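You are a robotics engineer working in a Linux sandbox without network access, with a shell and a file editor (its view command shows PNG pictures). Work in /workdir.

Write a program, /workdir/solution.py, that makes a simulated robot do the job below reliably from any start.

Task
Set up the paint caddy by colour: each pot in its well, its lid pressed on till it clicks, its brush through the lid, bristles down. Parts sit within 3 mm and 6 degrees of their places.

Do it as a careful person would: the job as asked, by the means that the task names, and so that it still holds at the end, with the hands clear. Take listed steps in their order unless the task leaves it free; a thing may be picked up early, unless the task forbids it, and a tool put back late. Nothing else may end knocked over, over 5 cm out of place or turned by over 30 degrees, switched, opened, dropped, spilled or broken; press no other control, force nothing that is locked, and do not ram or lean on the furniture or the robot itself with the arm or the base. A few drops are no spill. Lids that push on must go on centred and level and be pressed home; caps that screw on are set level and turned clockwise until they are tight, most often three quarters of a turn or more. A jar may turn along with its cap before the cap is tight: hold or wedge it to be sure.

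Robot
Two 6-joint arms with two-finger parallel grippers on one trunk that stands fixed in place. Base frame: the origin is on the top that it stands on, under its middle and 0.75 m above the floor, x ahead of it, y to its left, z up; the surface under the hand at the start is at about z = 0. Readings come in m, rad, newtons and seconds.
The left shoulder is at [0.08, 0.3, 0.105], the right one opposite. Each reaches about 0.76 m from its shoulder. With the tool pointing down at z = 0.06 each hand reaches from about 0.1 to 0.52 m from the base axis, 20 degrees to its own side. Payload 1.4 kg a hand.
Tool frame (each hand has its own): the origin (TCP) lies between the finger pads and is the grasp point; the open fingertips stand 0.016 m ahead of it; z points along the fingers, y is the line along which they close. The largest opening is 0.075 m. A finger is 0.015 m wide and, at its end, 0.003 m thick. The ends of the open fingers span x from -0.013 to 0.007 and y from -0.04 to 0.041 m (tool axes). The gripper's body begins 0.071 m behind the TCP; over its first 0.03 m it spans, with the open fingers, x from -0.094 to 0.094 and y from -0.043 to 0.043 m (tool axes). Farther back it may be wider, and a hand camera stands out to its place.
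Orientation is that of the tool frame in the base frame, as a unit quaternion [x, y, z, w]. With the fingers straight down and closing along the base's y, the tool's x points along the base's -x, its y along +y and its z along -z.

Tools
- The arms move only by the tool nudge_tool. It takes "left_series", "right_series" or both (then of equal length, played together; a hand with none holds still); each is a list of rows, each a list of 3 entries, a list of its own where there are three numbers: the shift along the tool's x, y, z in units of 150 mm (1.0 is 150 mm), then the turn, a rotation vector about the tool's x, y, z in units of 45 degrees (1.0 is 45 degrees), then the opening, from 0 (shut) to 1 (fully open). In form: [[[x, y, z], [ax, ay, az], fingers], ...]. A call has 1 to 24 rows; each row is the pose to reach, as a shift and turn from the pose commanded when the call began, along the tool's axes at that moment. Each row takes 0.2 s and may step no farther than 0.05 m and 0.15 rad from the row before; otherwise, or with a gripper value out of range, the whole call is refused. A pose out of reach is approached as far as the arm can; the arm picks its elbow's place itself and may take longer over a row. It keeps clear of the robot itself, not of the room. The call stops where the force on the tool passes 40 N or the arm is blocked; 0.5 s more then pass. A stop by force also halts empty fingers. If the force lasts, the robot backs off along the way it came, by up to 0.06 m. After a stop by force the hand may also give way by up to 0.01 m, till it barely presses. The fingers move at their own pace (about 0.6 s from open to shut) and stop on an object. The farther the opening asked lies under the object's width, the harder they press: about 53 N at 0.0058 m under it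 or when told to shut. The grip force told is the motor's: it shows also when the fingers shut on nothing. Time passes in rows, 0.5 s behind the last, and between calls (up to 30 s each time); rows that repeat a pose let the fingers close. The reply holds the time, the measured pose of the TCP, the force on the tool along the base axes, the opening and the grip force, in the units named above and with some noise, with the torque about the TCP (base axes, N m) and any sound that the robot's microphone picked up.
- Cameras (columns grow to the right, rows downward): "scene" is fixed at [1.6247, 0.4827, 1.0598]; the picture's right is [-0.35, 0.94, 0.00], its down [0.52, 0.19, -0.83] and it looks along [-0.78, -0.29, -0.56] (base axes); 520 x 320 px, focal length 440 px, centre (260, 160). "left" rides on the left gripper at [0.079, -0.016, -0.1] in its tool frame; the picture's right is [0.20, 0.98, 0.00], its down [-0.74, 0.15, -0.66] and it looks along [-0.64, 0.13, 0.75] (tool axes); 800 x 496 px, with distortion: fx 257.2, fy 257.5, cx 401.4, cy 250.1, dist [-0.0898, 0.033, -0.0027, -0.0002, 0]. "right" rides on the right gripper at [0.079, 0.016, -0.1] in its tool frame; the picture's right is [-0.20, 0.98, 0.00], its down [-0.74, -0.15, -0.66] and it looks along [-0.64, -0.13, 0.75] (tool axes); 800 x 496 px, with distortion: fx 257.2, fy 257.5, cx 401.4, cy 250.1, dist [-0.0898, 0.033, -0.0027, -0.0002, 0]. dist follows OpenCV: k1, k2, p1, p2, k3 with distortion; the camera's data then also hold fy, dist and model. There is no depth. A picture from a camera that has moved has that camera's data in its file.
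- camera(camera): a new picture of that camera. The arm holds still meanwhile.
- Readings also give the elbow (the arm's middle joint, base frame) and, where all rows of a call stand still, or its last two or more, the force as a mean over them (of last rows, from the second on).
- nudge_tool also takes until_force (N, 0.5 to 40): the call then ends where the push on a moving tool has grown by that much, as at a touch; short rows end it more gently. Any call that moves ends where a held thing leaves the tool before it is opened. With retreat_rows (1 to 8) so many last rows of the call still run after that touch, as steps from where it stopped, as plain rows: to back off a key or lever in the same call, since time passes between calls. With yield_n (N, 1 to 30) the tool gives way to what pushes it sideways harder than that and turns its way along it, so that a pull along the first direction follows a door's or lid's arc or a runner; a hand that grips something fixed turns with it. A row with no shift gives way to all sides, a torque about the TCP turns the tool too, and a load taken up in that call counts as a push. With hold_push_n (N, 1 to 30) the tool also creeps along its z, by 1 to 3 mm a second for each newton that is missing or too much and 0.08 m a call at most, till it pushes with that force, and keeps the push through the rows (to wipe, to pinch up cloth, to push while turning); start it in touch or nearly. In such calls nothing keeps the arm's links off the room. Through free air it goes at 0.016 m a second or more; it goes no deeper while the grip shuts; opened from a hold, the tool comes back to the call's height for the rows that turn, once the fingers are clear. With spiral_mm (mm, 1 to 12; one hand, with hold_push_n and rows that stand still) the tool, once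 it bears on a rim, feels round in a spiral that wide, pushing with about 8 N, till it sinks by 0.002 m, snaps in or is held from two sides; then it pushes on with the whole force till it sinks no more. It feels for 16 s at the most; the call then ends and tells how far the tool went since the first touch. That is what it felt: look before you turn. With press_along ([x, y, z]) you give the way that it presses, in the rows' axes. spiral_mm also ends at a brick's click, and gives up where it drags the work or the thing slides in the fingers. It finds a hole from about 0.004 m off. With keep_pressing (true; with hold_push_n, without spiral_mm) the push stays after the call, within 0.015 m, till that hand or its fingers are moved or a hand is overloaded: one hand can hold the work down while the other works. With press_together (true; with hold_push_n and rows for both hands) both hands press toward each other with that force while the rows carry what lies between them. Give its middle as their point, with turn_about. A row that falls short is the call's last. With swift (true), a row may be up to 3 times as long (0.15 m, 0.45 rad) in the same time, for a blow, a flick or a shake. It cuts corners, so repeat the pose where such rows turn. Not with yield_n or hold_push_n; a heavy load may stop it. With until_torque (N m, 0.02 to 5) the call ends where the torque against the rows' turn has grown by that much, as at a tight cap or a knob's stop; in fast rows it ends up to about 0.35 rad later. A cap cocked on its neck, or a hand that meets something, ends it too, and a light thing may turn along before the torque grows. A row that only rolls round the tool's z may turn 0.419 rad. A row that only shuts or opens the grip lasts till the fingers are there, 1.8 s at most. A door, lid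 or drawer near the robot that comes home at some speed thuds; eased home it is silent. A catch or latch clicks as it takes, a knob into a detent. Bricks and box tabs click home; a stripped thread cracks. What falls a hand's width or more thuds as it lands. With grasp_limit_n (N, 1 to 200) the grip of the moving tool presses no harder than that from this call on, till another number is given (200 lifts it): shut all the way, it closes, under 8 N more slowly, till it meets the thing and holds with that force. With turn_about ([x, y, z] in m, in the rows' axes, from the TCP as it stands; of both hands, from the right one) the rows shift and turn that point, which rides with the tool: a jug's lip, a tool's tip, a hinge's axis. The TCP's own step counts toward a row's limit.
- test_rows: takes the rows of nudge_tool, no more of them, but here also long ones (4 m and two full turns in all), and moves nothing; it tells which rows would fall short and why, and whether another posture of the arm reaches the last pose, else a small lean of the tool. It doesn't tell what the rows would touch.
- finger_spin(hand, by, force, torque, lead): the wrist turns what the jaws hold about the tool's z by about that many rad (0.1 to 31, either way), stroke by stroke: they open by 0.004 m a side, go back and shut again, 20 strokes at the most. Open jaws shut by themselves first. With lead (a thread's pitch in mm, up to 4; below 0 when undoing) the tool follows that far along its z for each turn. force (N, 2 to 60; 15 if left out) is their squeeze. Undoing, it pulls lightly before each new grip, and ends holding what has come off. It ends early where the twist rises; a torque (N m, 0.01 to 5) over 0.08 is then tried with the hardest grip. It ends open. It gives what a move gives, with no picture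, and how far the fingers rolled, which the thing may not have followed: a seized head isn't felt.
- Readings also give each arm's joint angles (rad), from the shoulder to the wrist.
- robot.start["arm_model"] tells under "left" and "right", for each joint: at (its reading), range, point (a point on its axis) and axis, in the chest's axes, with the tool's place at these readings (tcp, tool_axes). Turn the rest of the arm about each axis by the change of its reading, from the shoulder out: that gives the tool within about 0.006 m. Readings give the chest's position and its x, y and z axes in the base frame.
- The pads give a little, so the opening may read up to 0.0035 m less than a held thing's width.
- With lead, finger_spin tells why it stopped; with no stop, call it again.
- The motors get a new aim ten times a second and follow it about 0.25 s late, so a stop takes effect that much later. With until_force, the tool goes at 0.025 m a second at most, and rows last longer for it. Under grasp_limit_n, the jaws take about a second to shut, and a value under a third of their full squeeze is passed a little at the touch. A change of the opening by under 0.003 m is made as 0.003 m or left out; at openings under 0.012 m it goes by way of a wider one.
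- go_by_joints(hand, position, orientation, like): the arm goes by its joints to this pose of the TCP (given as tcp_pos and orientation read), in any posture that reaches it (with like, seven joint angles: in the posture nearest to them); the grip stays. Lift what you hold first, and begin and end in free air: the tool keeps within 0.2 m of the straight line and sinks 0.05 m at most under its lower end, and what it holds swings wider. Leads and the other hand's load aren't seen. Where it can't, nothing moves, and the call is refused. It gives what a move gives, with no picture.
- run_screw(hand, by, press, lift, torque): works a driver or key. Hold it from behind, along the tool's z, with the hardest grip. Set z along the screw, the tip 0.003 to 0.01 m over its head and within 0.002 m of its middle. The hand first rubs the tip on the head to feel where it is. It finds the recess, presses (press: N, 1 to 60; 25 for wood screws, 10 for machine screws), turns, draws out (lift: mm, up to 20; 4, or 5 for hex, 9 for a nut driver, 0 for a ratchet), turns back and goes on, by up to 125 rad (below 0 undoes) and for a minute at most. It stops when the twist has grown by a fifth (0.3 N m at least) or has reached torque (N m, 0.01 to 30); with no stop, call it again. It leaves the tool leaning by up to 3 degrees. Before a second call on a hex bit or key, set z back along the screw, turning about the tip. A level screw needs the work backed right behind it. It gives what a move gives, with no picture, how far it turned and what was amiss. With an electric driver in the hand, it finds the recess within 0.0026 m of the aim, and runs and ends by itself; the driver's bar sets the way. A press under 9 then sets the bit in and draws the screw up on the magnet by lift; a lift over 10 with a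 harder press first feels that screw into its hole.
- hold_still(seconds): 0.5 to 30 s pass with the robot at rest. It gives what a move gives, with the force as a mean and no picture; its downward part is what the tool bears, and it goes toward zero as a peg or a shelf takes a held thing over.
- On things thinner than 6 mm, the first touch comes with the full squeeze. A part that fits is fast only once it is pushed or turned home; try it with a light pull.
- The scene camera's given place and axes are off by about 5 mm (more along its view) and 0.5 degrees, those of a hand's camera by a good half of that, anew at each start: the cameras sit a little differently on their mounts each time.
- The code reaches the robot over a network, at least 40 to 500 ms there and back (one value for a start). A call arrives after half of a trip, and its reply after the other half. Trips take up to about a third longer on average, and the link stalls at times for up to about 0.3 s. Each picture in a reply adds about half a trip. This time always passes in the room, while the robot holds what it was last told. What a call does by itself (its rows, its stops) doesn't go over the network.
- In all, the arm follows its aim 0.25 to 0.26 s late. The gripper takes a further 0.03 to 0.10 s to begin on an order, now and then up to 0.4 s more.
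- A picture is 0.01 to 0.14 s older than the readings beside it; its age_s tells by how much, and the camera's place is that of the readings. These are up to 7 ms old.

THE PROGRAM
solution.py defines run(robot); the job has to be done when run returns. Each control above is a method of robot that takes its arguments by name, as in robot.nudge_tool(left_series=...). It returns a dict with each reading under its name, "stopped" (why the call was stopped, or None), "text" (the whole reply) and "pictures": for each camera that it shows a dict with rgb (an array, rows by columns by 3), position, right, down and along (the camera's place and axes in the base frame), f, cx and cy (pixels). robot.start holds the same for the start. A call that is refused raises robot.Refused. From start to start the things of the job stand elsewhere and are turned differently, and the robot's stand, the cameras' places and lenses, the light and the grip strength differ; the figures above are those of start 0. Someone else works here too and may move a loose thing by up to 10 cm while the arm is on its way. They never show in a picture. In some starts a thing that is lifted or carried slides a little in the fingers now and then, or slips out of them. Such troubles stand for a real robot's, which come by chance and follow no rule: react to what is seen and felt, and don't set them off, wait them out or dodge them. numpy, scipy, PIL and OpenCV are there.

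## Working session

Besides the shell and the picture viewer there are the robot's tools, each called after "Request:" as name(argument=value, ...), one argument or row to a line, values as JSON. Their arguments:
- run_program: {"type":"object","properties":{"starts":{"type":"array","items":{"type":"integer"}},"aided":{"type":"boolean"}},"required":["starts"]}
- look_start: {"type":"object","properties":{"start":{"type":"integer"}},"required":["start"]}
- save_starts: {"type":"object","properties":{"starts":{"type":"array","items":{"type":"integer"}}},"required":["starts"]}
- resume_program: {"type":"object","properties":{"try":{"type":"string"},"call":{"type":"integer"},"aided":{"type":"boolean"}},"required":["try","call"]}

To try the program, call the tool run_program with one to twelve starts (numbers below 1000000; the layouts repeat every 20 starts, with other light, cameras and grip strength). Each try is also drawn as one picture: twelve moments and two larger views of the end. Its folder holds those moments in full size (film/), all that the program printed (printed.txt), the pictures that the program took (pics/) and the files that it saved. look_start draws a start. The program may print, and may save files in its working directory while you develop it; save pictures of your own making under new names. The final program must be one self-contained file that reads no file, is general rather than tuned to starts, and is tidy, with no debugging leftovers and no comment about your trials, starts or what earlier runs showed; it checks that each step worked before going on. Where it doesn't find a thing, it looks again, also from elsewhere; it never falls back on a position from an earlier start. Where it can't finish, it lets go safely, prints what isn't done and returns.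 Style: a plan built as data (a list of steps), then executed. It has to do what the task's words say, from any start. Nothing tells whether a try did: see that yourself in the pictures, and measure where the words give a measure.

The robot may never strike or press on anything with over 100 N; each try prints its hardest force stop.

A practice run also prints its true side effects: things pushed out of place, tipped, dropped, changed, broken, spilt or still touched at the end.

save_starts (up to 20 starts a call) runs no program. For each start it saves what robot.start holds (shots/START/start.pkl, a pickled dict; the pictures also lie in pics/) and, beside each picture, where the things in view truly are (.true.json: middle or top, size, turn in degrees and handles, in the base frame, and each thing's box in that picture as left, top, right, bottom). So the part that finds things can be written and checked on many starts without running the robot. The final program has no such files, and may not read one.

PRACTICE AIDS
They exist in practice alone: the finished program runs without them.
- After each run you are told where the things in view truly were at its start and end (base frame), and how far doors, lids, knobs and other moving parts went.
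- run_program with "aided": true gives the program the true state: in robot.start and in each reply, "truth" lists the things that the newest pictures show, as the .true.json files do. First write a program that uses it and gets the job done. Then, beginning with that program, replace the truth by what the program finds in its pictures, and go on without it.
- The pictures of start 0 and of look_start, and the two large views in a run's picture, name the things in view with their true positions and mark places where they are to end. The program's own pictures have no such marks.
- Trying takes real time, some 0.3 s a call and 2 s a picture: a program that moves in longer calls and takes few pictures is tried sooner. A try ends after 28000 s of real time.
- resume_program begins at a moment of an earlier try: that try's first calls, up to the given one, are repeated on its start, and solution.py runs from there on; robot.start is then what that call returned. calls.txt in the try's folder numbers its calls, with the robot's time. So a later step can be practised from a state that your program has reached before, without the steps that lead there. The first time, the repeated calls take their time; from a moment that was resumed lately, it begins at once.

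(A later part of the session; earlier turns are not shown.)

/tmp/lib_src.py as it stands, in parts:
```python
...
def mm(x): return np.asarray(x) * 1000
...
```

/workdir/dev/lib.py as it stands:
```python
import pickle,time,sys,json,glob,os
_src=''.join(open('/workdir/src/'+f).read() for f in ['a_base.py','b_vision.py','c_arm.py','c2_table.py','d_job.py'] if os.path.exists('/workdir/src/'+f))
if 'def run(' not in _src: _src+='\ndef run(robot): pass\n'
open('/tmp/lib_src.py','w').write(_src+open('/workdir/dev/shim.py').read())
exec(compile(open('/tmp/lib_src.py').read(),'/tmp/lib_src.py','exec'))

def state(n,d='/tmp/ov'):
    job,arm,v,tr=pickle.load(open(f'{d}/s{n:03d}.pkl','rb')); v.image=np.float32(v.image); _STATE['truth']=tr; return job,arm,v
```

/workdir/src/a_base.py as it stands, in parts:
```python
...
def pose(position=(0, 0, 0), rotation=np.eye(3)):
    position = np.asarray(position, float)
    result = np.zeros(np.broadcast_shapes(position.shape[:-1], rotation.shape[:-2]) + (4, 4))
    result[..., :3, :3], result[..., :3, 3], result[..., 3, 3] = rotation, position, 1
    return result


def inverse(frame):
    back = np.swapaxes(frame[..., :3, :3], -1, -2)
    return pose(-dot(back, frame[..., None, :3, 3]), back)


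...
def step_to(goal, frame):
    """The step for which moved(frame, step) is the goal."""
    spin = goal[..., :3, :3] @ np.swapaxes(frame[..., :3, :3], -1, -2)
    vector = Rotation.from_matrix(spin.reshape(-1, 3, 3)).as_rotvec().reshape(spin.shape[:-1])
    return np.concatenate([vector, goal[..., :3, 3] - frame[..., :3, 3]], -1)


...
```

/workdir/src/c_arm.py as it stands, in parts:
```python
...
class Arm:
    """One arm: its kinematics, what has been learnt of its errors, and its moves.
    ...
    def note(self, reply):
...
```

```bash
cd /workdir; grep -v "sight\|load" runs/008_start7/printed.txt | sed 's/^\[[^]]*\] *//' | cut -c1-120 | head -90
```

```text
along [80.1 59.8  0. ]
--- offset 1.5 0
glide [ 0.7 -1.3 43.4] [  1.2 -11.1 -11.6] [-0.7  0.2 -0.5]
turn [-0.2 -1.2 38.2] [ 0.6 -3.3 -0.6] [0.  0.1 0.5]
sink 26.5 [ 0.2 -0.7 26.3] [-1.9 -2.1 -0.9] [ 0.7 -0.5  1.1]
sink 20.0 [ 0.6  0.8 20.1] [-2.2 -2.1  1. ] [1.7 0.7 1.6]
sink 16.6 [-1.3 -0.3 12.9] [-4.2  3.4  1.3] [0.8 0.  0.8]
sink 8.9 [-0.6  0.   9.6] [-3.6  1.6  1.2] [1.4 0.1 0.9]
sink 5.6 [0.1 0.6 7.2] [-3.2 -0.4  2.9] [ 0.2 -0.1  0.1]
sink 3.2 [-0.5  0.4  2.3] [-3.2 -0.4  2.9] [2.  1.1 1.6]
sink 0.0 [ 0.2 -0.8  0.8] [-2.2 -2.2  1. ] [0.8 0.5 3.2]
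left 0.8
TRUE mid [433. -75.  45.] tilt 0 mine-true [ 1.8  8.5 -0.5]
--- offset -1.5 0
glide [-1.7  0.  33.1] [-13.4  17.1   4.9] [0.3 0.5 0.8]
turn [ 0.2 -0.1 26.4] [-2.8  2.   1.1] [3.3 3.1 1.2]
sink 20.1 [ 0.2 -0.3 19.4] [-3.5  3.9  1.2] [1.2 2.5 0.9]
sink 15.4 [ 0.5  0.2 14.6] [-2.9  2.   1.1] [ 1.8  1.3 -0.1]
sink 10.6 [-0.1 -0.1 10.5] [-2.2  0.2  1. ] [2.  1.3 0.5]
sink 6.5 [-0.3  0.2  7.1] [-2.1  0.2  1. ] [ 2.2  1.  -0.3]
sink 3.1 [0.6 0.  5.5] [ 1.5 -3.  -0. ] [4.8 2.9 1.5]
sink 1.5 [0.5 0.  0.9] [ 2.9 -6.7 -0.2] [2.9 1.3 1.2]
left 0.9
TRUE mid [433. -75.  45.] tilt 0 mine-true [ 1.8  8.5 -0.5]
--- offset 2.5 0
glide [-0.2  0.1 43.1] [ 0.  -7.7  0.6] [0.1 0.7 0.7]
sink 29.2 [-0.8 -0.  27.1] [-2.1 -1.9  0.2] [1.7 1.1 0.5]
sink 20.5 [-0.1  0.4 20.3] [-1.4 -3.7  0.1] [-0.1  0.5  0.6]
sink 16.7 [ 0.3  0.3 16.3] [-0.7 -5.9  0.7] [0.9 1.6 1.1]
sink 12.3 [-0.4  0.2 12.3] [-1.4 -3.7  0.1] [0.7 0.6 1.3]
sink 8.3 [-0.1  0.2 11.8] [-1.4 -3.7  0.1] [1.6 1.5 4.5]
sink 7.8 [ 0.2  0.1 11.6] [ 0.  -7.7  0.6] [2.8 1.  5.7]
left 11.6
TRUE mid [433. -75.  45.] tilt 0 mine-true [ 1.8  8.5 -0.5]
--- offset -2.5 0
glide [-1.6  0.2 33.9] [-11.5   7.6  -0.9] [1.9 1.3 1.9]
turn [-0.8 -0.4 24. ] [-10.8   5.7  -1. ] [2.8 2.4 0.6]
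sink 18.7 [ 0.4  0.8 21. ] [-7.5  2.4 -0.2] [1.7 1.5 0.6]
sink 17.1 [ 0.1  0.4 16.8] [-7.5  2.4 -0.2] [1.1 1.3 0.2]
sink 12.8 [-0.2 -0.2 12. ] [-8.   4.7 -2.6] [2.8 2.7 0.4]
sink 8.0 [0.4 0.2 9.4] [-6.8  0.5 -0.3] [2.1 1.5 0.8]
sink 5.4 [ 0.8 -0.8  4.9] [-6.3  1.1 -4.6] [1.2 1.  0.3]
sink 0.9 [1.1 0.4 1.2] [-3.6 -2.5 -0.1] [1.8 0.8 1.1]
sink 0.0 [-0.1  1.5  1.3] [-2.1 -6.4  0.4] [4.5 1.6 1.8]
sink 0.0 [0.9 0.1 1. ] [-1.1 -3.7  0.1] [1.6 0.8 1.7]
left 1.0
TRUE mid [433. -76.  45.] tilt 0 mine-true [ 1.8  9.5 -0.5]
--- offset 0 2
glide [-0.  -2.7 35.4] [-7.1 -0.8  0.1] [1.9 1.4 0.5]
sink 25.0 [-0.2 -1.9 24.8] [-9.6  0.5 -0.1] [-0.2 -0.4 -0.6]
sink 19.2 [-0.2 -1.2 16.7] [-7.4 -0.8  2. ] [-0.6 -0.8 -0.7]
sink 14.7 [-0.7  0.4 14.7] [-6.9 -3.   4.4] [ 0.9  0.3 -0.3]
sink 13.8 [-0.7  0.4 13.7] [-6.5 -2.9  2.6] [-3.3 -2.8 -0.6]
sink 9.7 [ 1.8 -0.2 13.8] [-2.4 -7.7  0.8] [-0.9  0.3  0.4]
sink 9.8 [ 1.4  0.2 12.1] [-2.  -9.6  2.5] [2.3 0.7 5.2]
left 12.1
TRUE mid [433. -76.  45.] tilt 0 mine-true [ 1.8  9.5 -0.5]
--- offset 0 -2
glide [-1.5  0.9 39.3] [-3.6 -4.7 -1.5] [1.1 0.5 1. ]
sink 27.2 [ 0.8  0.3 26.6] [-0.5 -5.7 -5. ] [1.  1.1 0.5]
sink 20.2 [-1.  -0.9 16.8] [-7.3  0.5 -4.1] [1.8 1.2 0.4]
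sink 14.8 [-1.2 -1.  13.4] [-7.3  0.5 -4.1] [1.2 1.6 1.2]
sink 9.4 [ 0.2 -0.1 10. ] [-3.7 -2.7 -5.1] [0.9 0.  1. ]
sink 6.0 [0.1 0.1 6.9] [-3.  -4.5 -5.2] [1.8 0.5 1.3]
sink 2.9 [-0.6 -0.2  2.4] [-3.7 -2.6 -5.1] [1.8 0.7 1.3]
sink 0.0 [0.4 0.  1.5] [-0.8 -5.8 -3.1] [1.2 0.4 0.8]
sink 0.0 [0.5 0.  1.4] [-0.8 -5.8 -3.1] [0.8 0.9 3.3]
sink 0.0 [0.6 0.  1.3] [ 0.9 -9.4 -5.2] [0.9 1.1 3.7]
sink 0.0 [ 0.5 -0.   1.3] [  2.3 -13.4  -4.7] [2.1 2.1 4.1]
sink 0.0 [0.6 0.1 1.1] [  4.9 -14.5  -4.5] [1.2 1.1 5.5]
left 1.1
TRUE mid [433. -75.  45.] tilt 0 mine-true [ 1.8  8.5 -0.5]
--- offset 3.5 0
glide [ 0.2 -0.9 43.7] [  3.5 -14.2  -0.2] [1.6 0.  1.5]
turn [ 0.  -0.2 35.5] [-7.2  3.6 -1.2] [-0.1 -0.8  0.6]
sink 25.1 [-1.3 -0.6 22.4] [-11.4   8.3   0.6] [-2.2 -1.  -0.8]
sink 17.8 [ 0.5  0.3 19.4] [-7.5  3.5  0.7] [0.9 0.8 1.2]
sink 15.4 [ 0.3  0.3 16.5] [-7.5  3.5  0.7] [1.9 1.  1. ]
sink 12.5 [-0.7 -0.3 12.1] [-8.2  5.3  0.8] [4.1 1.9 3.7]
sink 8.1 [-0.5 -0.3 11.2] [-8.9  7.1  0.9] [2.1 1.7 5.2]
sink 7.2 [-0.4 -0.1 11.2] [-2.8 -3.6  1.3] [ 0.4 -0.1  5. ]
sink 7.2 [-0.1 -0.1 11. ] [-2.8 -3.6  1.3] [ 2.  -0.1  8.2]
left 11.0
TRUE mid [433. -75.  45.] tilt 0 mine-true [ 1.8  8.5 -0.5]
--- offset -3.5 0
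glide [-2.  -0.2 28.8] [-13.5  20.7   1.7] [3.4 1.8 1.3]
turn [ 0.2  0.5 24.4] [ 2.1 -3.6  0.9] [0.9 0.7 0.1]
sink 19.0 [-0.7  0.6 18.7] [-0.5 -2.1 -0. ] [4.  1.4 1.1]
sink 15.8 [ 0.9 -0.3 17.2] [ 2.3 -3.2 -1.6] [2.4 0.6 0.7]
sink 15.0 [ 0.1  0.8 14.7] [ 2.1 -3.6  0.9] [2.2 0.6 1.4]
```

```bash
cd /workdir; cat > /tmp/t.py <<'E'
exec(open('/workdir/dev/lib.py').read())
start,log=pickle.load(open('runs/007_start7/log.pkl','rb'))
class R: pass
r=R(); r.start=start
A={h:Arm(r,h) for h in ('left','right')}; p=0
for i,(name,kw,rep) in enumerate(log):
    if name=='camera':
        p+=1; a=A[kw['camera']]; pic=rep['pictures'][a.name]
        eye=pose(pic['position'],Rotation.from_matrix(np.transpose([pic['right'],pic['down'],pic['along']])).as_matrix())
        print(p,a.name,mm(step_to(eye@inverse(a.mount),a.reading)),pic.get('age_s'))
        if p==15: print({k:v for k,v in pic.items()}, [k for k in rep])
    else:
        for a in A.values(): a.note(rep)
E
python3 /tmp/t.py; grep "p15\|p16" runs/007_start7/printed.txt | grep sight;  python3 - <<'E'
import cv2,numpy as np
ims=[cv2.imread(f'/tmp/ov/p{n:03d}.png') for n in (15,16,19,22)]
ims=[i[:620,350:1250] for i in ims]
cv2.imwrite('/workdir/v.png',np.vstack([np.hstack(ims[:2]),np.hstack(ims[2:])]))
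E
```

```text
1 left [ 0.5  1.1  0.2 -0.1  0.1 -0.6] 0.046
2 left [ 0.5  1.   1.1 -0.  -0.2 -0. ] 0.04
3 left [-1.4  0.5 -0.6 -0.8  0.8  0.1] 0.016
4 right [ 1.6  0.9  0.8 -0.2 -0.4  0.5] 0.029
5 right [-1.5  0.1 -1.5 -0.1 -0.6  0.4] 0.039
6 right [ 0.6  0.7  0.5 -0.  -0.   0.2] 0.017
7 right [-0.2  0.5  0.7 -0.1  0.1  0.2] 0.023
8 right [-0.2  0.1 -0.1 -0.2  0.4  0.1] 0.028
9 left [ 1.4 -0.2  0.4 -0.7  0.2  0. ] 0.027
10 left [-1.3 -0.6 -0.9 -1.1  0.7 -0.2] 0.046
11 right [-1.   0.  -0.6 -0.5  0.3 -0. ] 0.033
12 right [-0.3  0.1 -0.2 -0.2  0.1  0.2] 0.045
13 left [-0.8  0.6 -0.3 -1.1  1.  -0. ] 0.044
14 left [ 0.3  0.4  0.8 -1.3  0.3 -0.4] 0.034
15 left [ 0.3 -0.5 -0.9 -1.1  0.5 -0.2] 0.026
{'position': array([ 0.3, -0. ,  0.2]), 'right': array([ 0.6,  0.8, -0.1]), 'down': array([ 0.3, -0.1,  1. ]), 'along': array([ 0.8, -0.6, -0.3]), 'f': 257.2, 'cx': 401.4, 'cy': 250.1, 'fy': 257.5, 'dist': array([-0.1,  0. , -0. , -0. ,  0. ]), 'model': 'radial', 'age_s': 0.026} ['stopped', 'text', 'taken', 'truth', 'pictures']
16 left [-0.5  0.4  0.8 -0.7  0.8 -0.2] 0.032
17 left [ 0.2 -0.4  1.5 -0.5  0.4 -0.3] 0.028
18 left [ 0.3  1.4  0.6 -1.   0.6 -0.3] 0.023
19 left [-0.9  0.3  0.3 -0.9  0.8 -0.2] 0.047
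20 right [-1.6  1.3  1.7 -0.3  0.   0. ] 0.016
21 right [-1.2  0.2  1.7 -0.2 -0.1  0.3] 0.044
22 right [ 0.6 -1.4  1.3  0.2  0.2  0.2] 0.044
23 right [-0.3 -0.2  0.6 -0.   0.1  0.1] 0.021
24 right [ 1.1 -1.1 -0.6 -0.3  0.1  0.3] 0.018
25 right [ 1.4 -0.4  0.9 -0.  -0.3  0.4] 0.034
26 right [ 0.4 -0.5 -0.1 -0.3 -0.4  0.2] 0.031
27 right [ 0.2 -1.1 -0.3 -0.1 -0.1  0.1] 0.02
28 right [-0.4 -1.9  0.8 -0.2  0.   0.7] 0.045
29 right [-2.   0.8  1.2 -0.2  0.2  0.4] 0.046
30 right [-1.3  0.2  0.1 -0.3  0.2 -0.1] 0.02
31 right [ 0.2 -1.4  0.9 -0.6  0.3  0.7] 0.033
[48 p15 124s] sight left <188 s1.00 c0.49> off [ 4.3  4.2  4.4 -1.5  0.2 -3.3]
[62 p16 139s] sight left <196 s1.00 c0.51> off [ 2.3  1.1  3.5 -1.6  0.6 -0.9]
```

View /workdir/v.png

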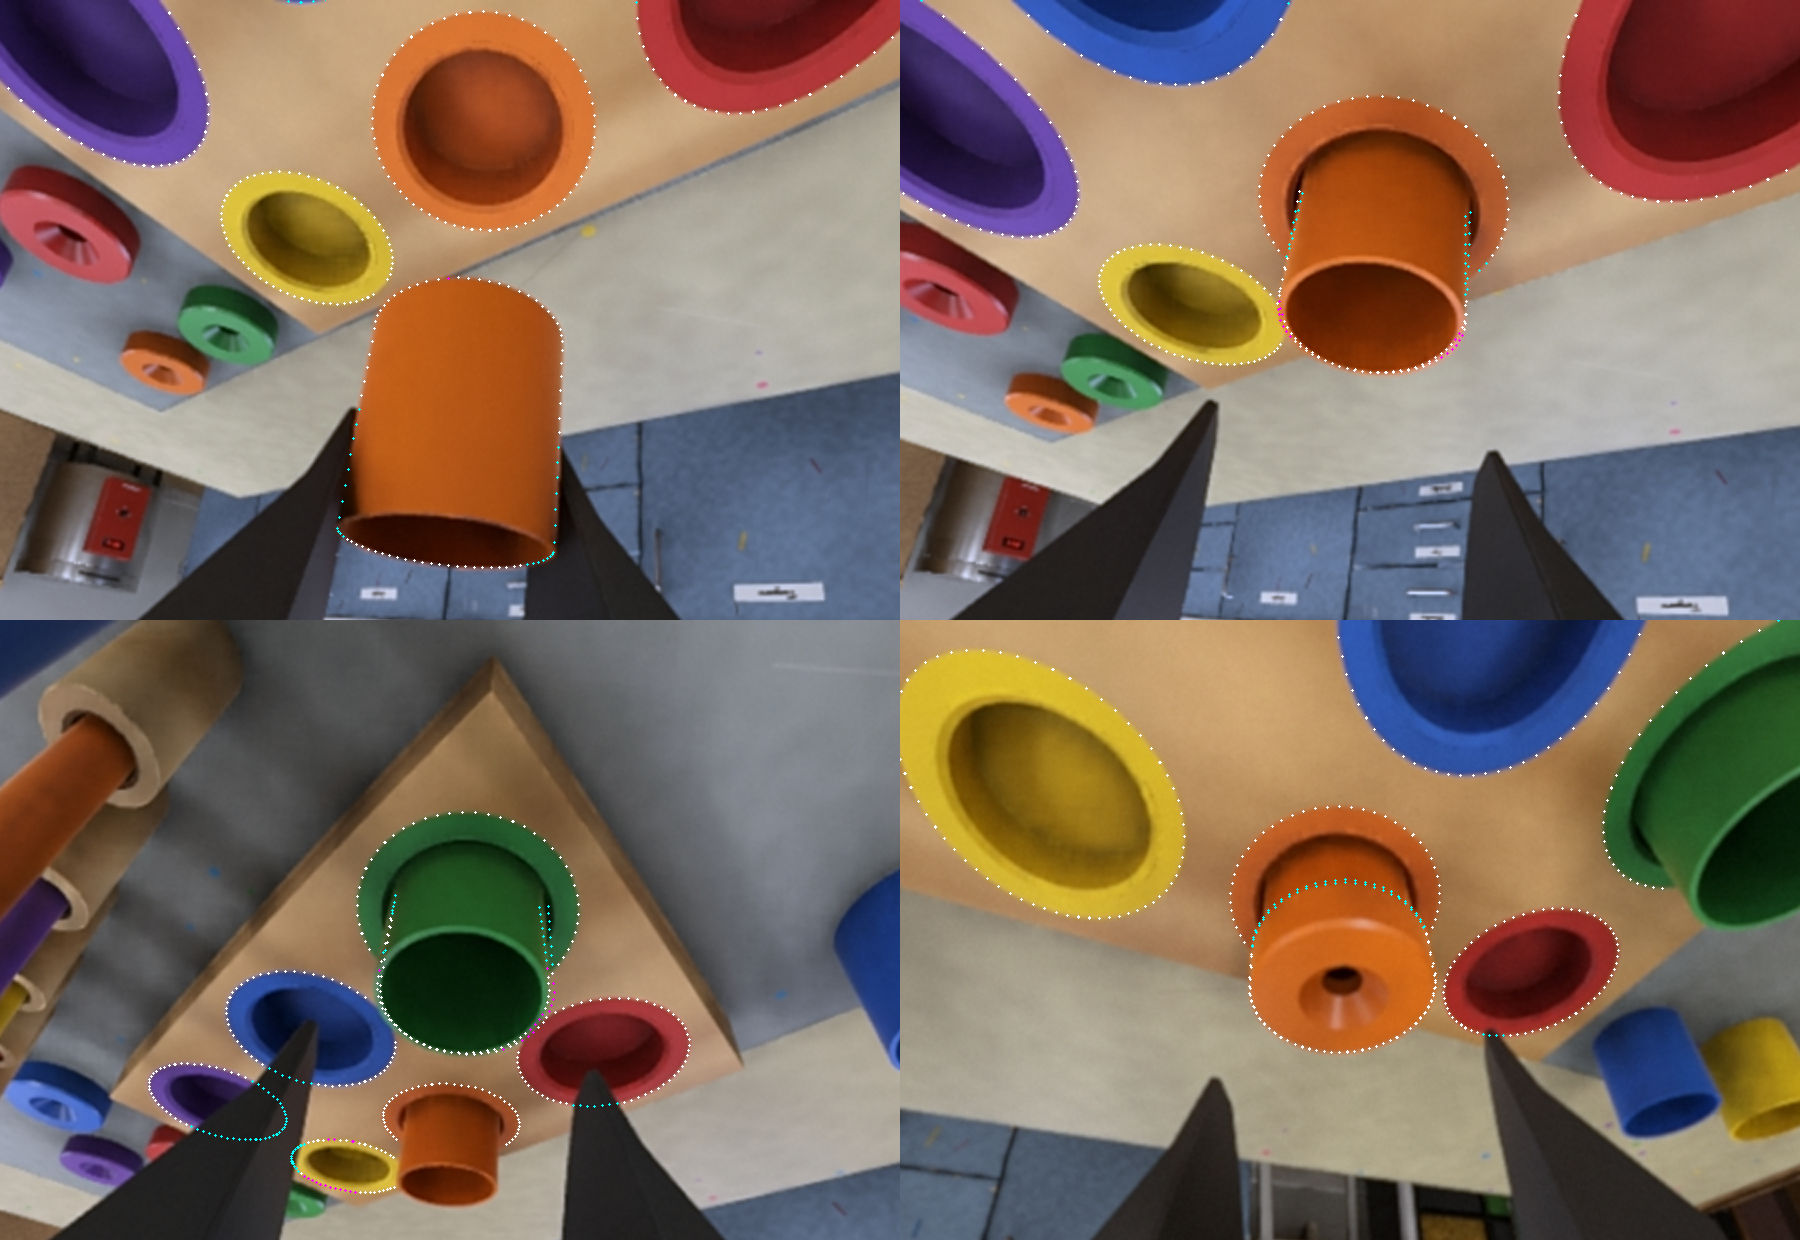

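```bash
cd /workdir; ls; wc -l src/*.py dev/*.py; cat src/a_base.py
```

```text
dev
m_scene0.png
m_scene1.png
mont.py
pics
runs
shots
solution.py
src
start0
v.png
v2.png
z7.png
   263 src/a_base.py
   179 src/b_vision.py
   185 src/c2_table.py
   278 src/c_arm.py
   348 src/d_job.py
    13 dev/build.py
    19 dev/cal1.py
    55 dev/cal2.py
    26 dev/cal3.py
    72 dev/geo.py
    47 dev/kin.py
    27 dev/lag.py
     8 dev/lib.py
   125 dev/mock.py
    17 dev/mount.py
    31 dev/mount2.py
    35 dev/replay.py
    80 dev/shim.py
    12 dev/show.py
    23 dev/stiff.py
     9 dev/t_arm.py
    31 dev/t_plan.py
    33 dev/t_shape.py
    26 dev/t_vis.py
    14 dev/x_lid.py
  1956 total
"""Set up a paint caddy by colour: each pot in its well, its lid pressed on, its brush through the lid.

The hand cameras guide everything. The caddy's six rings serve as a target that calibrates the
arms, the parts are measured by fitting their outlines, and each part is measured again in the
fingers before it goes in. Lengths are in metres, poses are 4 x 4 matrices in the base frame.
"""
import itertools

import cv2
import numpy as np
from scipy.linalg import block_diag
from scipy.optimize import least_squares
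from scipy.sparse.csgraph import dijkstra
from scipy.spatial.transform import Rotation

KINDS = ("pot", "lid", "brush")
COLOURS = ("red", "orange", "yellow", "green", "blue", "purple")
PLAIN, BLIND = 6, 7  # pixel labels besides the colours

# The kit. Profiles are (radius, height) from the foot up.
MAT = 0.009
CADDY_TOP = 0.037
CADDY_HALF = (0.088, 0.133, 0.0185)
WELL_PITCH = 0.088
WELLS = WELL_PITCH * np.array([(i - 0.5, j - 1, 0) for i in range(2) for j in range(3)])
SLEEVE_TOP = 0.069
PROFILES = {
    "ring": [(0.0358, 0.0)],
    "pot": [(0.024, 0.0), (0.025, 0.001), (0.025, 0.056)],
    "lid": [(0.0283, 0.0), (0.0283, 0.0153), (0.0273, 0.0163)],
    "brush": [(0.0049, 0.0432), (0.0055, 0.11), (0.0051, 0.141), (0.0034, 0.15)],  # its coloured handle
    "sleeve": [(0.0105, 0.0), (0.0105, SLEEVE_TOP - MAT)],
}
SEAT = {"pot": 0.017, "lid": 0.0607, "brush": 0.021}  # height of a part's foot when it is home
MOUTH = {"pot": CADDY_TOP, "lid": 0.073, "brush": 0.077}  # height of what it goes into
HOVER = {"pot": 0.105, "lid": 0.118, "brush": 0.118}  # height of its foot on the way there
GRIP_HEIGHT = {"pot": 0.037, "lid": 0.0115, "brush": 0.122}
GRIP_OPENING = {"pot": 0.070, "lid": 0.075, "brush": 0.034}
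BEST_TILT = {"pot": 15, "lid": 15, "brush": 28}
LIFT = 0.075
TOUCH = 4.5  # newtons that tell a touch from the friction of the joints
SIGHT = 0.45  # how far a hand camera sees well
WORK_AREA = ((0.06, 0.62), (-0.66, 0.66))

# The hand, in the tool frame.
FULL_OPENING = 0.075
PINCH = np.array([0.0, 0.0, 0.010])
FINGER_EDGES = np.array([[(7, 1.6, 15.5), (7, 6.2, -10.3)], [(7, 6.2, -10.3), (7, 22.4, -47)],
                         [(-4.5, 0, 16), (-31.8, 0, -18)]]) / 1000
FINGER_HULLS = [np.array(hull) / 1000 for hull in (
    [(7, 0, 16), (7, 2, 16), (-5, 0, 17), (7, 6.5, -10), (7, 0, -10), (-27, 0, -11)],
    [(7, 0, -10), (7, 6.5, -10), (-27, 0, -11), (7, 24, -51), (7, 24, -68), (7, 0, -68), (-50, 0, -45)])]
FINGER_BALLS = np.array([
    (2, 2, 12, 4.5), (-2, 2, 5, 7), (-6, 2, -5, 10), (1, 4, -15, 6), (-16, 3, -16, 10), (-2, 7, -27, 9),
    (-24, 6, -28, 11), (-3, 11, -40, 11), (-22, 10, -40, 12), (-42, 8, -44, 11), (-4, 12, -55, 12),
    (-25, 12, -57, 13), (-48, 12, -57, 13), (-70, 12, -60, 12), (-85, 12, -63, 9)]) / 1000
BODY_BALLS = np.array([(x, y, -85, 20) for x in (-75, -45, -12) for y in (-30, 0, 30)]
                      + [(-45, 0, z, 34) for z in (-115, -150, -185)]) / 1000

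# Spreads of a turn and a shift.
LOOSE = np.repeat([0.1, 0.05], 3)
SLACK = np.repeat([0.004, 0.001], 3)
FREE = np.repeat([0.15, 0.01], 3)
STANDING = np.array([0.002, 0.002, 0.002, 0.01, 0.01, 0.0015])
SEATED = np.array([0.002, 0.002, 0.002, 0.002, 0.002, 0.0005])
PINCHED = {"pot": np.array([0.01, 0.1, 0.01, 0.003, 0.001, 0.003]),
           "lid": np.array([0.01, 0.1, 0.01, 0.003, 0.001, 0.003]),
           "brush": np.array([0.015, 0.03, 0.015, 0.002, 0.001, 0.003])}
SWELL = 0.3  # pixels by which an outline may seem too wide or too narrow

UP = np.array([0.0, 0.0, 1.0])


class Trouble(Exception):
    """A step did not go as meant."""


# ---------------------------------------------------------------- geometry

def unit(v):
    return v / np.maximum(np.linalg.norm(v, axis=-1, keepdims=True), 1e-12)


def dot(a, b):
    return (a * b).sum(-1)


def turn(vector):
    vector = np.asarray(vector, float)
    return Rotation.from_rotvec(vector.reshape(-1, 3)).as_matrix().reshape(vector.shape + (3,))


def pose(position=(0, 0, 0), rotation=np.eye(3)):
    position = np.asarray(position, float)
    result = np.zeros(np.broadcast_shapes(position.shape[:-1], rotation.shape[:-2]) + (4, 4))
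    result[..., :3, :3], result[..., :3, 3], result[..., 3, 3] = rotation, position, 1
    return result


def inverse(frame):
    back = np.swapaxes(frame[..., :3, :3], -1, -2)
    return pose(-dot(back, frame[..., None, :3, 3]), back)


def carry(frame, points):
    """Points (n, 3) given in a frame, or in many frames, in the base frame."""
    return points @ np.swapaxes(frame[..., :3, :3], -1, -2) + frame[..., None, :3, 3]


def moved(frame, step):
    """The frame turned by step[:3] about its origin and shifted by step[3:]."""
    return pose(frame[..., :3, 3] + step[..., 3:], turn(step[..., :3]) @ frame[..., :3, :3])


def step_to(goal, frame):
    """The step for which moved(frame, step) is the goal."""
    spin = goal[..., :3, :3] @ np.swapaxes(frame[..., :3, :3], -1, -2)
    vector = Rotation.from_matrix(spin.reshape(-1, 3, 3)).as_rotvec().reshape(spin.shape[:-1])
    return np.concatenate([vector, goal[..., :3, 3] - frame[..., :3, 3]], -1)


def raised(frame, height):
    return pose(np.multiply.outer(height, UP)) @ frame


def standing(foot, axis=UP):
    """The pose of a round thing from its foot and axis."""
    axis = np.asarray(axis, float)
    about = unit(np.cross(UP, axis) + [1e-9, 0, 0])
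    return pose(foot, turn(about * np.arccos(np.clip(axis[..., 2:], -1, 1))))


def pointing(yaw, tilt):
    """The tool pointing down, its fingers tilted away from its camera toward the heading yaw."""
    return turn(np.multiply.outer(yaw, UP)) @ turn(np.multiply.outer(tilt, [0, -1, 0])) @ np.diag([-1.0, 1, -1])


def backed(tool, distance):
    """The tool drawn back as straight up as it can go without moving across its fingers."""
    across = tool[..., :3, 1]
    return pose(unit(UP - across * across[..., 2:]) * np.asarray(distance)[..., None]) @ tool


def grip_on(kind, yaw, tilt):
    """The tool's pose in the frame of a part that it grips."""
    return pose(UP * GRIP_HEIGHT[kind], pointing(yaw, tilt)) @ pose(-PINCH)


def spots(cell, height):
    """A grid over the work area."""
    return np.stack(np.meshgrid(*(np.arange(*span, cell) for span in WORK_AREA), [height], indexing="ij"), -1)[:, :, 0]


def distance(a, b):
    return np.linalg.norm(a - b, axis=-1)


def lean(frame):
    return np.degrees(np.arccos(np.clip(frame[..., 2, 2], -1, 1)))


def size(kind):
    """Radius and height."""
    return np.max(PROFILES[kind], axis=0)


POLE = (pose((0, 0, 0.5)), (0.05, 0.05, 0.5), True)  # the robot's trunk


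class Thing:
    """A round thing; its frame lies in the middle of its foot, with z along its axis."""

    def __init__(self, kind, colour=None, frame=None):
        self.kind, self.colour, self.frame = kind, colour, frame
        self.radius, self.height = size(kind)
        self.home, self.carried, self.last_seen = False, False, None

    def __str__(self):
        return f"{self.colour} {self.kind}"

    @property
    def middle(self):
        return self.frame[:3, 3] + self.frame[:3, 2] * self.height / 2

    def solid(self):
        return pose(self.middle, self.frame[:3, :3]), (self.radius, self.radius, self.height / 2), True

    def balls(self):
        """Balls (x, y, z, radius) that fill its outside, in its own frame."""
        small = min(self.radius, 0.006)
        angles = np.linspace(0, 2 * np.pi, 12 if self.radius > small else 1, endpoint=False)
        heights = np.linspace(small, self.height - small, int(self.height / 0.014) + 1)
        ring = self.radius - small
        return np.array([(ring * np.cos(a), ring * np.sin(a), z, small) for a in angles for z in heights])


class Solids:
    """Cylinders and boxes, each given as (frame, half sizes, whether it is round)."""

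    def __init__(self, solids):
        self.into = inverse(np.array([s[0] for s in solids]))
        self.half = np.array([s[1] for s in solids], float)[:, None]
        self.round = np.array([s[2] for s in solids])[:, None]

    def distance(self, points):
        local = carry(self.into, points.reshape(-1, 3))
        over = np.abs(local) - self.half
        x = np.where(self.round, np.hypot(local[..., 0], local[..., 1]) - self.half[..., 0], over[..., 0])
        y, z = np.where(self.round, -1.0, over[..., 1]), over[..., 2]
        outside = np.sqrt(np.maximum(x, 0) ** 2 + np.maximum(y, 0) ** 2 + np.maximum(z, 0) ** 2)
        inside = np.minimum(np.maximum(np.maximum(x, y), z), 0)
        return (outside + inside).min(0).reshape(points.shape[:-1])

    def hide(self, eye, points):
        """Which of the points lie behind a solid as seen from the eye."""
        start = carry(self.into, eye[None])
        ray = carry(self.into, points) - start + 1e-12
        half = self.half + [0.002, 0.002, 0.0]
        ends = np.stack([(-half - start) / ray, (half - start) / ray])
        enter, leave = ends.min(0).max(-1), ends.max(0).min(-1)
        a, b = dot(ray[..., :2], ray[..., :2]), dot(ray[..., :2], start[..., :2])
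        square = b * b - a * (dot(start[..., :2], start[..., :2]) - half[..., 0] ** 2)
        root = np.sqrt(np.maximum(square, 0))
        enter = np.where(self.round, np.maximum(enter, (-b - root) / a), enter)
        leave = np.where(self.round, np.minimum(leave, (-b + root) / a), leave)
        return ((enter < leave) & (leave > 0) & (enter < 0.985)).any(0)


def outline(kind, frames, eye, count):
    """The outline of a round thing at each of the frames as seen from the eye.

    Gives points, their outward directions across the view, and which of them are on the outline.
    """
    profile = np.array(PROFILES[kind])
    along = np.diff(profile, axis=0)
    faces = np.vstack([(0, -1), unit(np.c_[along[:, 1], -along[:, 0]]), (0, 1)])
    seen_from = carry(inverse(frames), eye[None])
    angles = np.linspace(0, 2 * np.pi, count, endpoint=False)
    radial = np.c_[np.cos(angles), np.sin(angles), np.zeros(count)]
    points, normals, valid = [], [], []
    for i, (radius, height) in enumerate(profile):
        circle = radial * radius + UP * height
        sight = seen_from - circle
        below, above = (dot(sight, radial * face[0] + UP * face[1]) > 0 for face in faces[i:i + 2])
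        normal = unit(np.cross(np.cross(UP, radial), sight))
        inner = profile[:, 1].mean() * UP - circle
        points.append(np.broadcast_to(circle, sight.shape))
        normals.append(-normal * np.sign(dot(normal, inner))[..., None])
        valid.append(below != above)
    for start, run, face in zip(profile, along, faces[1:]):
        share = (np.arange(int(run[1] * count * 4)) + 0.5) / max(int(run[1] * count * 4), 1)
        cosine = (start[0] - face[1] * (seen_from[..., 2] - start[1]) / face[0]) / np.hypot(
            seen_from[..., 0], seen_from[..., 1])
        for side in (-1, 1):
            angle = np.arctan2(seen_from[..., 1], seen_from[..., 0]) + side * np.arccos(np.clip(cosine, -1, 1))
            out = np.stack([np.cos(angle), np.sin(angle), 0 * angle], -1)
            line = out * (start[0] + share * run[0])[:, None] + UP * (start[1] + share * run[1])[:, None]
            points.append(line)
            normals.append(np.broadcast_to(out * face[0] + UP * face[1], line.shape))
            valid.append(np.broadcast_to(np.abs(cosine) < 1, line.shape[:-1]))
    points, normals, valid = (np.concatenate(part, 1) for part in (points, normals, valid))
    return carry(frames, points), normals @ np.swapaxes(frames[:, :3, :3], 1, 2), valid
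```

```bash
cd /workdir; cat src/b_vision.py
```

```text
# ---------------------------------------------------------------- seeing

def colour_labels(image):
    hue, strength, light = cv2.split(cv2.cvtColor(cv2.GaussianBlur(image, (0, 0), 0.7) / 255, cv2.COLOR_RGB2HSV))
    hue = np.where(hue > 330, hue - 360, hue)
    orange = ((hue < 26) & (strength > 0.33)) | ((hue < 33) & (strength > 0.68) & (light > 0.85))
    tests = [(hue < 9) & (strength > 0.3), (hue > 10) & orange,
             (hue > 38) & (hue < 66) & (strength > np.where(light > 0.93, 0.4, 0.55)),
             (hue > 95) & (hue < 165) & (strength > 0.2), (hue > 200) & (hue < 240) & (strength > 0.25),
             (hue > 248) & (hue < 305) & (strength > 0.18)]
    return np.select([test & (light > 0.04) for test in tests], range(6), PLAIN).astype(np.uint8)


class Fit:
    """The motion that brings a model onto the picture, its covariance, and how well the model then matches."""

    def __init__(self, motion, doubt, matched, visible, total):
        self.motion, self.doubt, self.matched = motion, doubt, matched
        self.support = matched / max(visible, 1)
        self.coverage = visible / max(total, 1)

    def good(self, support=0.7, coverage=0.35):
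        return self.support >= support and self.coverage >= coverage and self.matched >= 20


class View:
    """A picture from a hand camera; eye is the camera's pose."""

    def __init__(self, picture, eye):
        rgb = picture["rgb"].astype(np.float32)
        rows, columns = rgb.shape[:2]
        gripper = rgb[int(0.81 * rows):int(0.95 * rows), int(0.4 * columns):int(0.6 * columns)]
        grey = gripper.mean((0, 1)) * (0.96, 1, 0.975)
        self.image = rgb * (grey[1] / grey).astype(np.float32)
        self.labels = colour_labels(self.image)
        self.labels[:2] = self.labels[-2:] = self.labels[:, :2] = self.labels[:, -2:] = BLIND
        self.focal = np.array([picture["f"], picture.get("fy", picture["f"])])
        self.centre = np.array([picture["cx"], picture["cy"]])
        self.distortion = picture.get("dist", np.zeros(5))
        self.eye = eye

    def pixels(self, points, eye=None):
        eye = self.eye if eye is None else eye
        local = (points - eye[:3, 3]) @ eye[:3, :3]
        flat = np.clip(local[..., :2] / np.maximum(local[..., 2:], 1e-6), -4, 4)
        flat[local[..., 2] < 0.01] = 4
        x, y = flat[..., 0], flat[..., 1]
        k1, k2, p1, p2, k3 = self.distortion
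        r = x * x + y * y
        skew = np.stack([2 * p1 * x * y + p2 * (r + 2 * x * x), p1 * (r + 2 * y * y) + 2 * p2 * x * y], -1)
        return (flat * (1 + r * (k1 + r * (k2 + r * k3)))[..., None] + skew) * self.focal + self.centre

    def label_at(self, pixels):
        at = np.clip(np.rint(pixels), 0, np.array(self.labels.shape[::-1]) - 1).astype(int)
        return self.labels[at[..., 1], at[..., 0]]

    def cover_fingers(self, mount, opening):
        for hull, side in itertools.product(FINGER_HULLS, (-1, 1)):
            corners = self.pixels((hull + [0, opening / 2, 0]) * [1, side, 1], mount)
            shape = cv2.convexHull(np.rint(corners).astype(np.int32))
            cv2.fillConvexPoly(self.labels, shape, BLIND)
            cv2.polylines(self.labels, [shape], True, BLIND, 3)
        self.labels[int(0.75 * len(self.labels)):] = BLIND

    def edges(self, pixels, normals, colours, window):
        """How far along each normal the colour ends, whether it does, and whether that can be told."""
        offsets = np.arange(-window - 2, window + 2.01, 0.5)
        line = (pixels[:, None] + offsets[:, None] * normals[:, None]).astype(np.float32)
        values = cv2.remap(self.image, line[..., 0], line[..., 1], cv2.INTER_LINEAR)
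        labels = self.label_at(line)
        own = labels == colours[:, None]
        slope = np.linalg.norm(values[:, 6:-2] - values[:, 2:-6], axis=2)
        score = slope * (own[:, :-8] & ~own[:, 8:] & (labels[:, 8:] != BLIND))
        rows, best = np.arange(len(pixels)), np.clip(score.argmax(1), 2, slope.shape[1] - 3)
        best += np.stack([slope[rows, best + k] for k in (-1, 0, 1)]).argmax(0) - 1
        before, peak, after = (slope[rows, best + k] for k in (-1, 0, 1))
        fine = np.clip((after - before) / (2 * np.maximum(2 * peak - before - after, 1e-6)), -1, 1)
        inside, outside = labels[:, len(offsets) // 2 - 5], labels[:, len(offsets) // 2 + 5]
        telling = ((inside == colours) | (inside == PLAIN)) & (outside != colours) & (outside != BLIND)
        return offsets[4:-4][best] + 0.5 * fine, score.max(1) > 3, telling

    def align(self, things, pivot, spread, solids, windows=(10, 5, 3, 3), above=-1.0):
        """Fit the outlines of rigidly joined things, which may turn and shift by about spread in the frame pivot."""
        axes = block_diag(pivot[:3, :3], pivot[:3, :3], 1)
        values, prior = np.zeros(7), axes @ np.diag(np.r_[spread, SWELL] ** -2.0) @ axes.T
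        step, swell = values[:6], values[6:]
        about, eye = pose(pivot[:3, 3]), self.eye[:3, 3]
        for window in windows:
            motion = moved(about, step) @ inverse(about)
            parts = [outline(t.kind, (motion @ t.frame)[None], eye, 64) for t in things]
            points, outward = (np.concatenate([part[k][part[2]] for part in parts]) for k in (0, 1))
            colours = np.concatenate([np.full(p[2].sum(), COLOURS.index(t.colour)) for p, t in zip(parts, things)])
            points = carry(inverse(motion), points)
            total = (points[:, 2] > above).sum()
            keep = ~solids.hide(eye, points) & (points[:, 2] > above)
            points, outward, colours = points[keep], outward[keep], colours[keep]
            if len(points) < 8:
                return Fit(np.eye(4), np.eye(6), 0, 0, 1)
            now = carry(motion, points)
            start, tangent = self.pixels(now), unit(np.cross(outward, now - eye))
            normals = unit(self.pixels(now + 1e-4 * tangent) - start)[:, ::-1] * (1, -1)
            normals *= np.sign(dot(normals, self.pixels(now + 1e-4 * outward) - start))[:, None]
            offsets, found, telling = self.edges(start, normals, colours, window)
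            for _ in range(4):
                now = carry(moved(about, step) @ inverse(about), points)
                here = self.pixels(now)
                miss = offsets - dot(here - start, normals) - swell
                slope = np.stack([dot(self.pixels(now + e) - here, normals) for e in 1e-5 * np.eye(3)], 1) / 1e-5
                jacobian = np.c_[np.cross(now - pivot[:3, 3] - step[3:], slope), slope, np.ones(len(now))]
                weight = found / (1 + (miss / (0.2 * window)) ** 2)
                information = jacobian.T @ (jacobian * weight[:, None])
                values += np.linalg.solve(information + prior, jacobian.T @ (weight * miss) - prior @ values)
        matched = found & (np.abs(miss) < 1.2)
        self.drawn = getattr(self, "drawn", []) + [(here, matched, telling | matched)]  # dbg
        self.swell = swell[0]  # dbg
        doubt = np.linalg.inv(information + prior)[:6, :6]
        return Fit(moved(about, step) @ inverse(about), doubt, matched.sum(), (telling | matched).sum(), total)

    def votes(self, kind, colour, frames, above=-1.0):
        """For each frame, from -1 to 1, how well the colour's pixels agree with the thing being there."""
        points, outward, valid = outline(kind, frames, self.eye[:3, 3], 16)
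        valid = valid & (points[..., 2] > above)
        inside, outside = (self.label_at(self.pixels(points + d * outward)) for d in (-0.003, 0.003))
        own = COLOURS.index(colour)
        agree = (inside == own) & (outside != own) & (outside != BLIND)
        return ((agree & valid).sum(1) - ((inside == PLAIN) & valid).sum(1)) / np.maximum(valid.sum(1), 1)

    def ring_grids(self):
        """Sets of six discs, one of each colour, that lie as the wells do; the likeliest first."""
        cell = 0.004
        grid = spots(cell, CADDY_TOP)
        labels = self.label_at(self.pixels(grid))
        radius = np.hypot(*np.mgrid[-14:15, -14:15]) * cell
        disc, rim = radius < 0.032, (radius > 0.042) & (radius < 0.054)
        kernel = (disc / disc.sum() - rim / rim.sum()).astype(np.float32)
        discs = []
        for own in range(6):
            match = cv2.filter2D((labels == own).astype(np.float32), -1, kernel, borderType=cv2.BORDER_CONSTANT)
            for _ in range(3):
                _, best, _, (column, row) = cv2.minMaxLoc(match)
                if best > 0.5:
                    discs.append((own, grid[row, column]))
                cv2.circle(match, (column, row), 12, 0, -1)
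        grids = []
        for (_, a), (_, b), (_, c) in itertools.permutations(discs, 3):
            along, across = b - a, c - a
            lengths = np.linalg.norm([along, across], axis=1)
            if np.abs(lengths - WELL_PITCH).max() > 0.028 or np.cross(across, along)[2] < 0.85 * lengths.prod():
                continue
            wanted = np.array([a + i * across + j * along for i in range(2) for j in range(3)])
            misses = np.linalg.norm(wanted[:, None] - np.array([d[1] for d in discs]), axis=2)
            chosen = [discs[k] for k in misses.argmin(1)]
            if misses.min(1).max() < 0.028 and len({d[0] for d in chosen}) == 6:
                grids.append((misses.min(1).sum(), chosen))
        return [chosen for _, chosen in sorted(grids, key=lambda g: g[0])]


def finger_mount(views, mount, opening):
    """The camera's pose on the hand, shifted till the fingers' edges lie where the pictures show them."""
    share = np.linspace(0.08, 0.92, 12)[:, None]
    points = np.concatenate([(a + share * (b - a) + [0, opening / 2, 0]) * [1, side, 1]
                             for side in (-1, 1) for a, b in FINGER_EDGES])
    runs = np.diff(views[0].pixels(points, mount).reshape(6, 12, 2)[:, ::11], axis=1)
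    normals = np.repeat(unit(runs[:, 0, ::-1] * (1, -1)), 12, axis=0)
    images = [cv2.GaussianBlur(np.log(view.image + 20), (0, 0), 1.0) for view in views]
    best = np.zeros(3)
    for reach, fine in (((8, 8, 16), 1.0), ((1, 1, 2), 0.25)):
        steps = np.meshgrid(*(np.arange(-r, r + 0.01, fine * r / reach[0]) for r in reach))
        shifts = best + np.stack(steps, -1).reshape(-1, 3) / 1000 @ mount[:3, :3].T
        at = views[0].pixels(points - shifts[:, None], mount)
        score = 0
        for image in images:
            sides = [(at + d * normals).astype(np.float32) for d in (-1, 1)]
            one, other = (cv2.remap(image, s[..., 0], s[..., 1], cv2.INTER_LINEAR) for s in sides)
            score = score + np.sqrt(np.linalg.norm(one - other, axis=2)).mean(1)
        best = shifts[np.argmax(score)]
    return pose(best) @ mount
```

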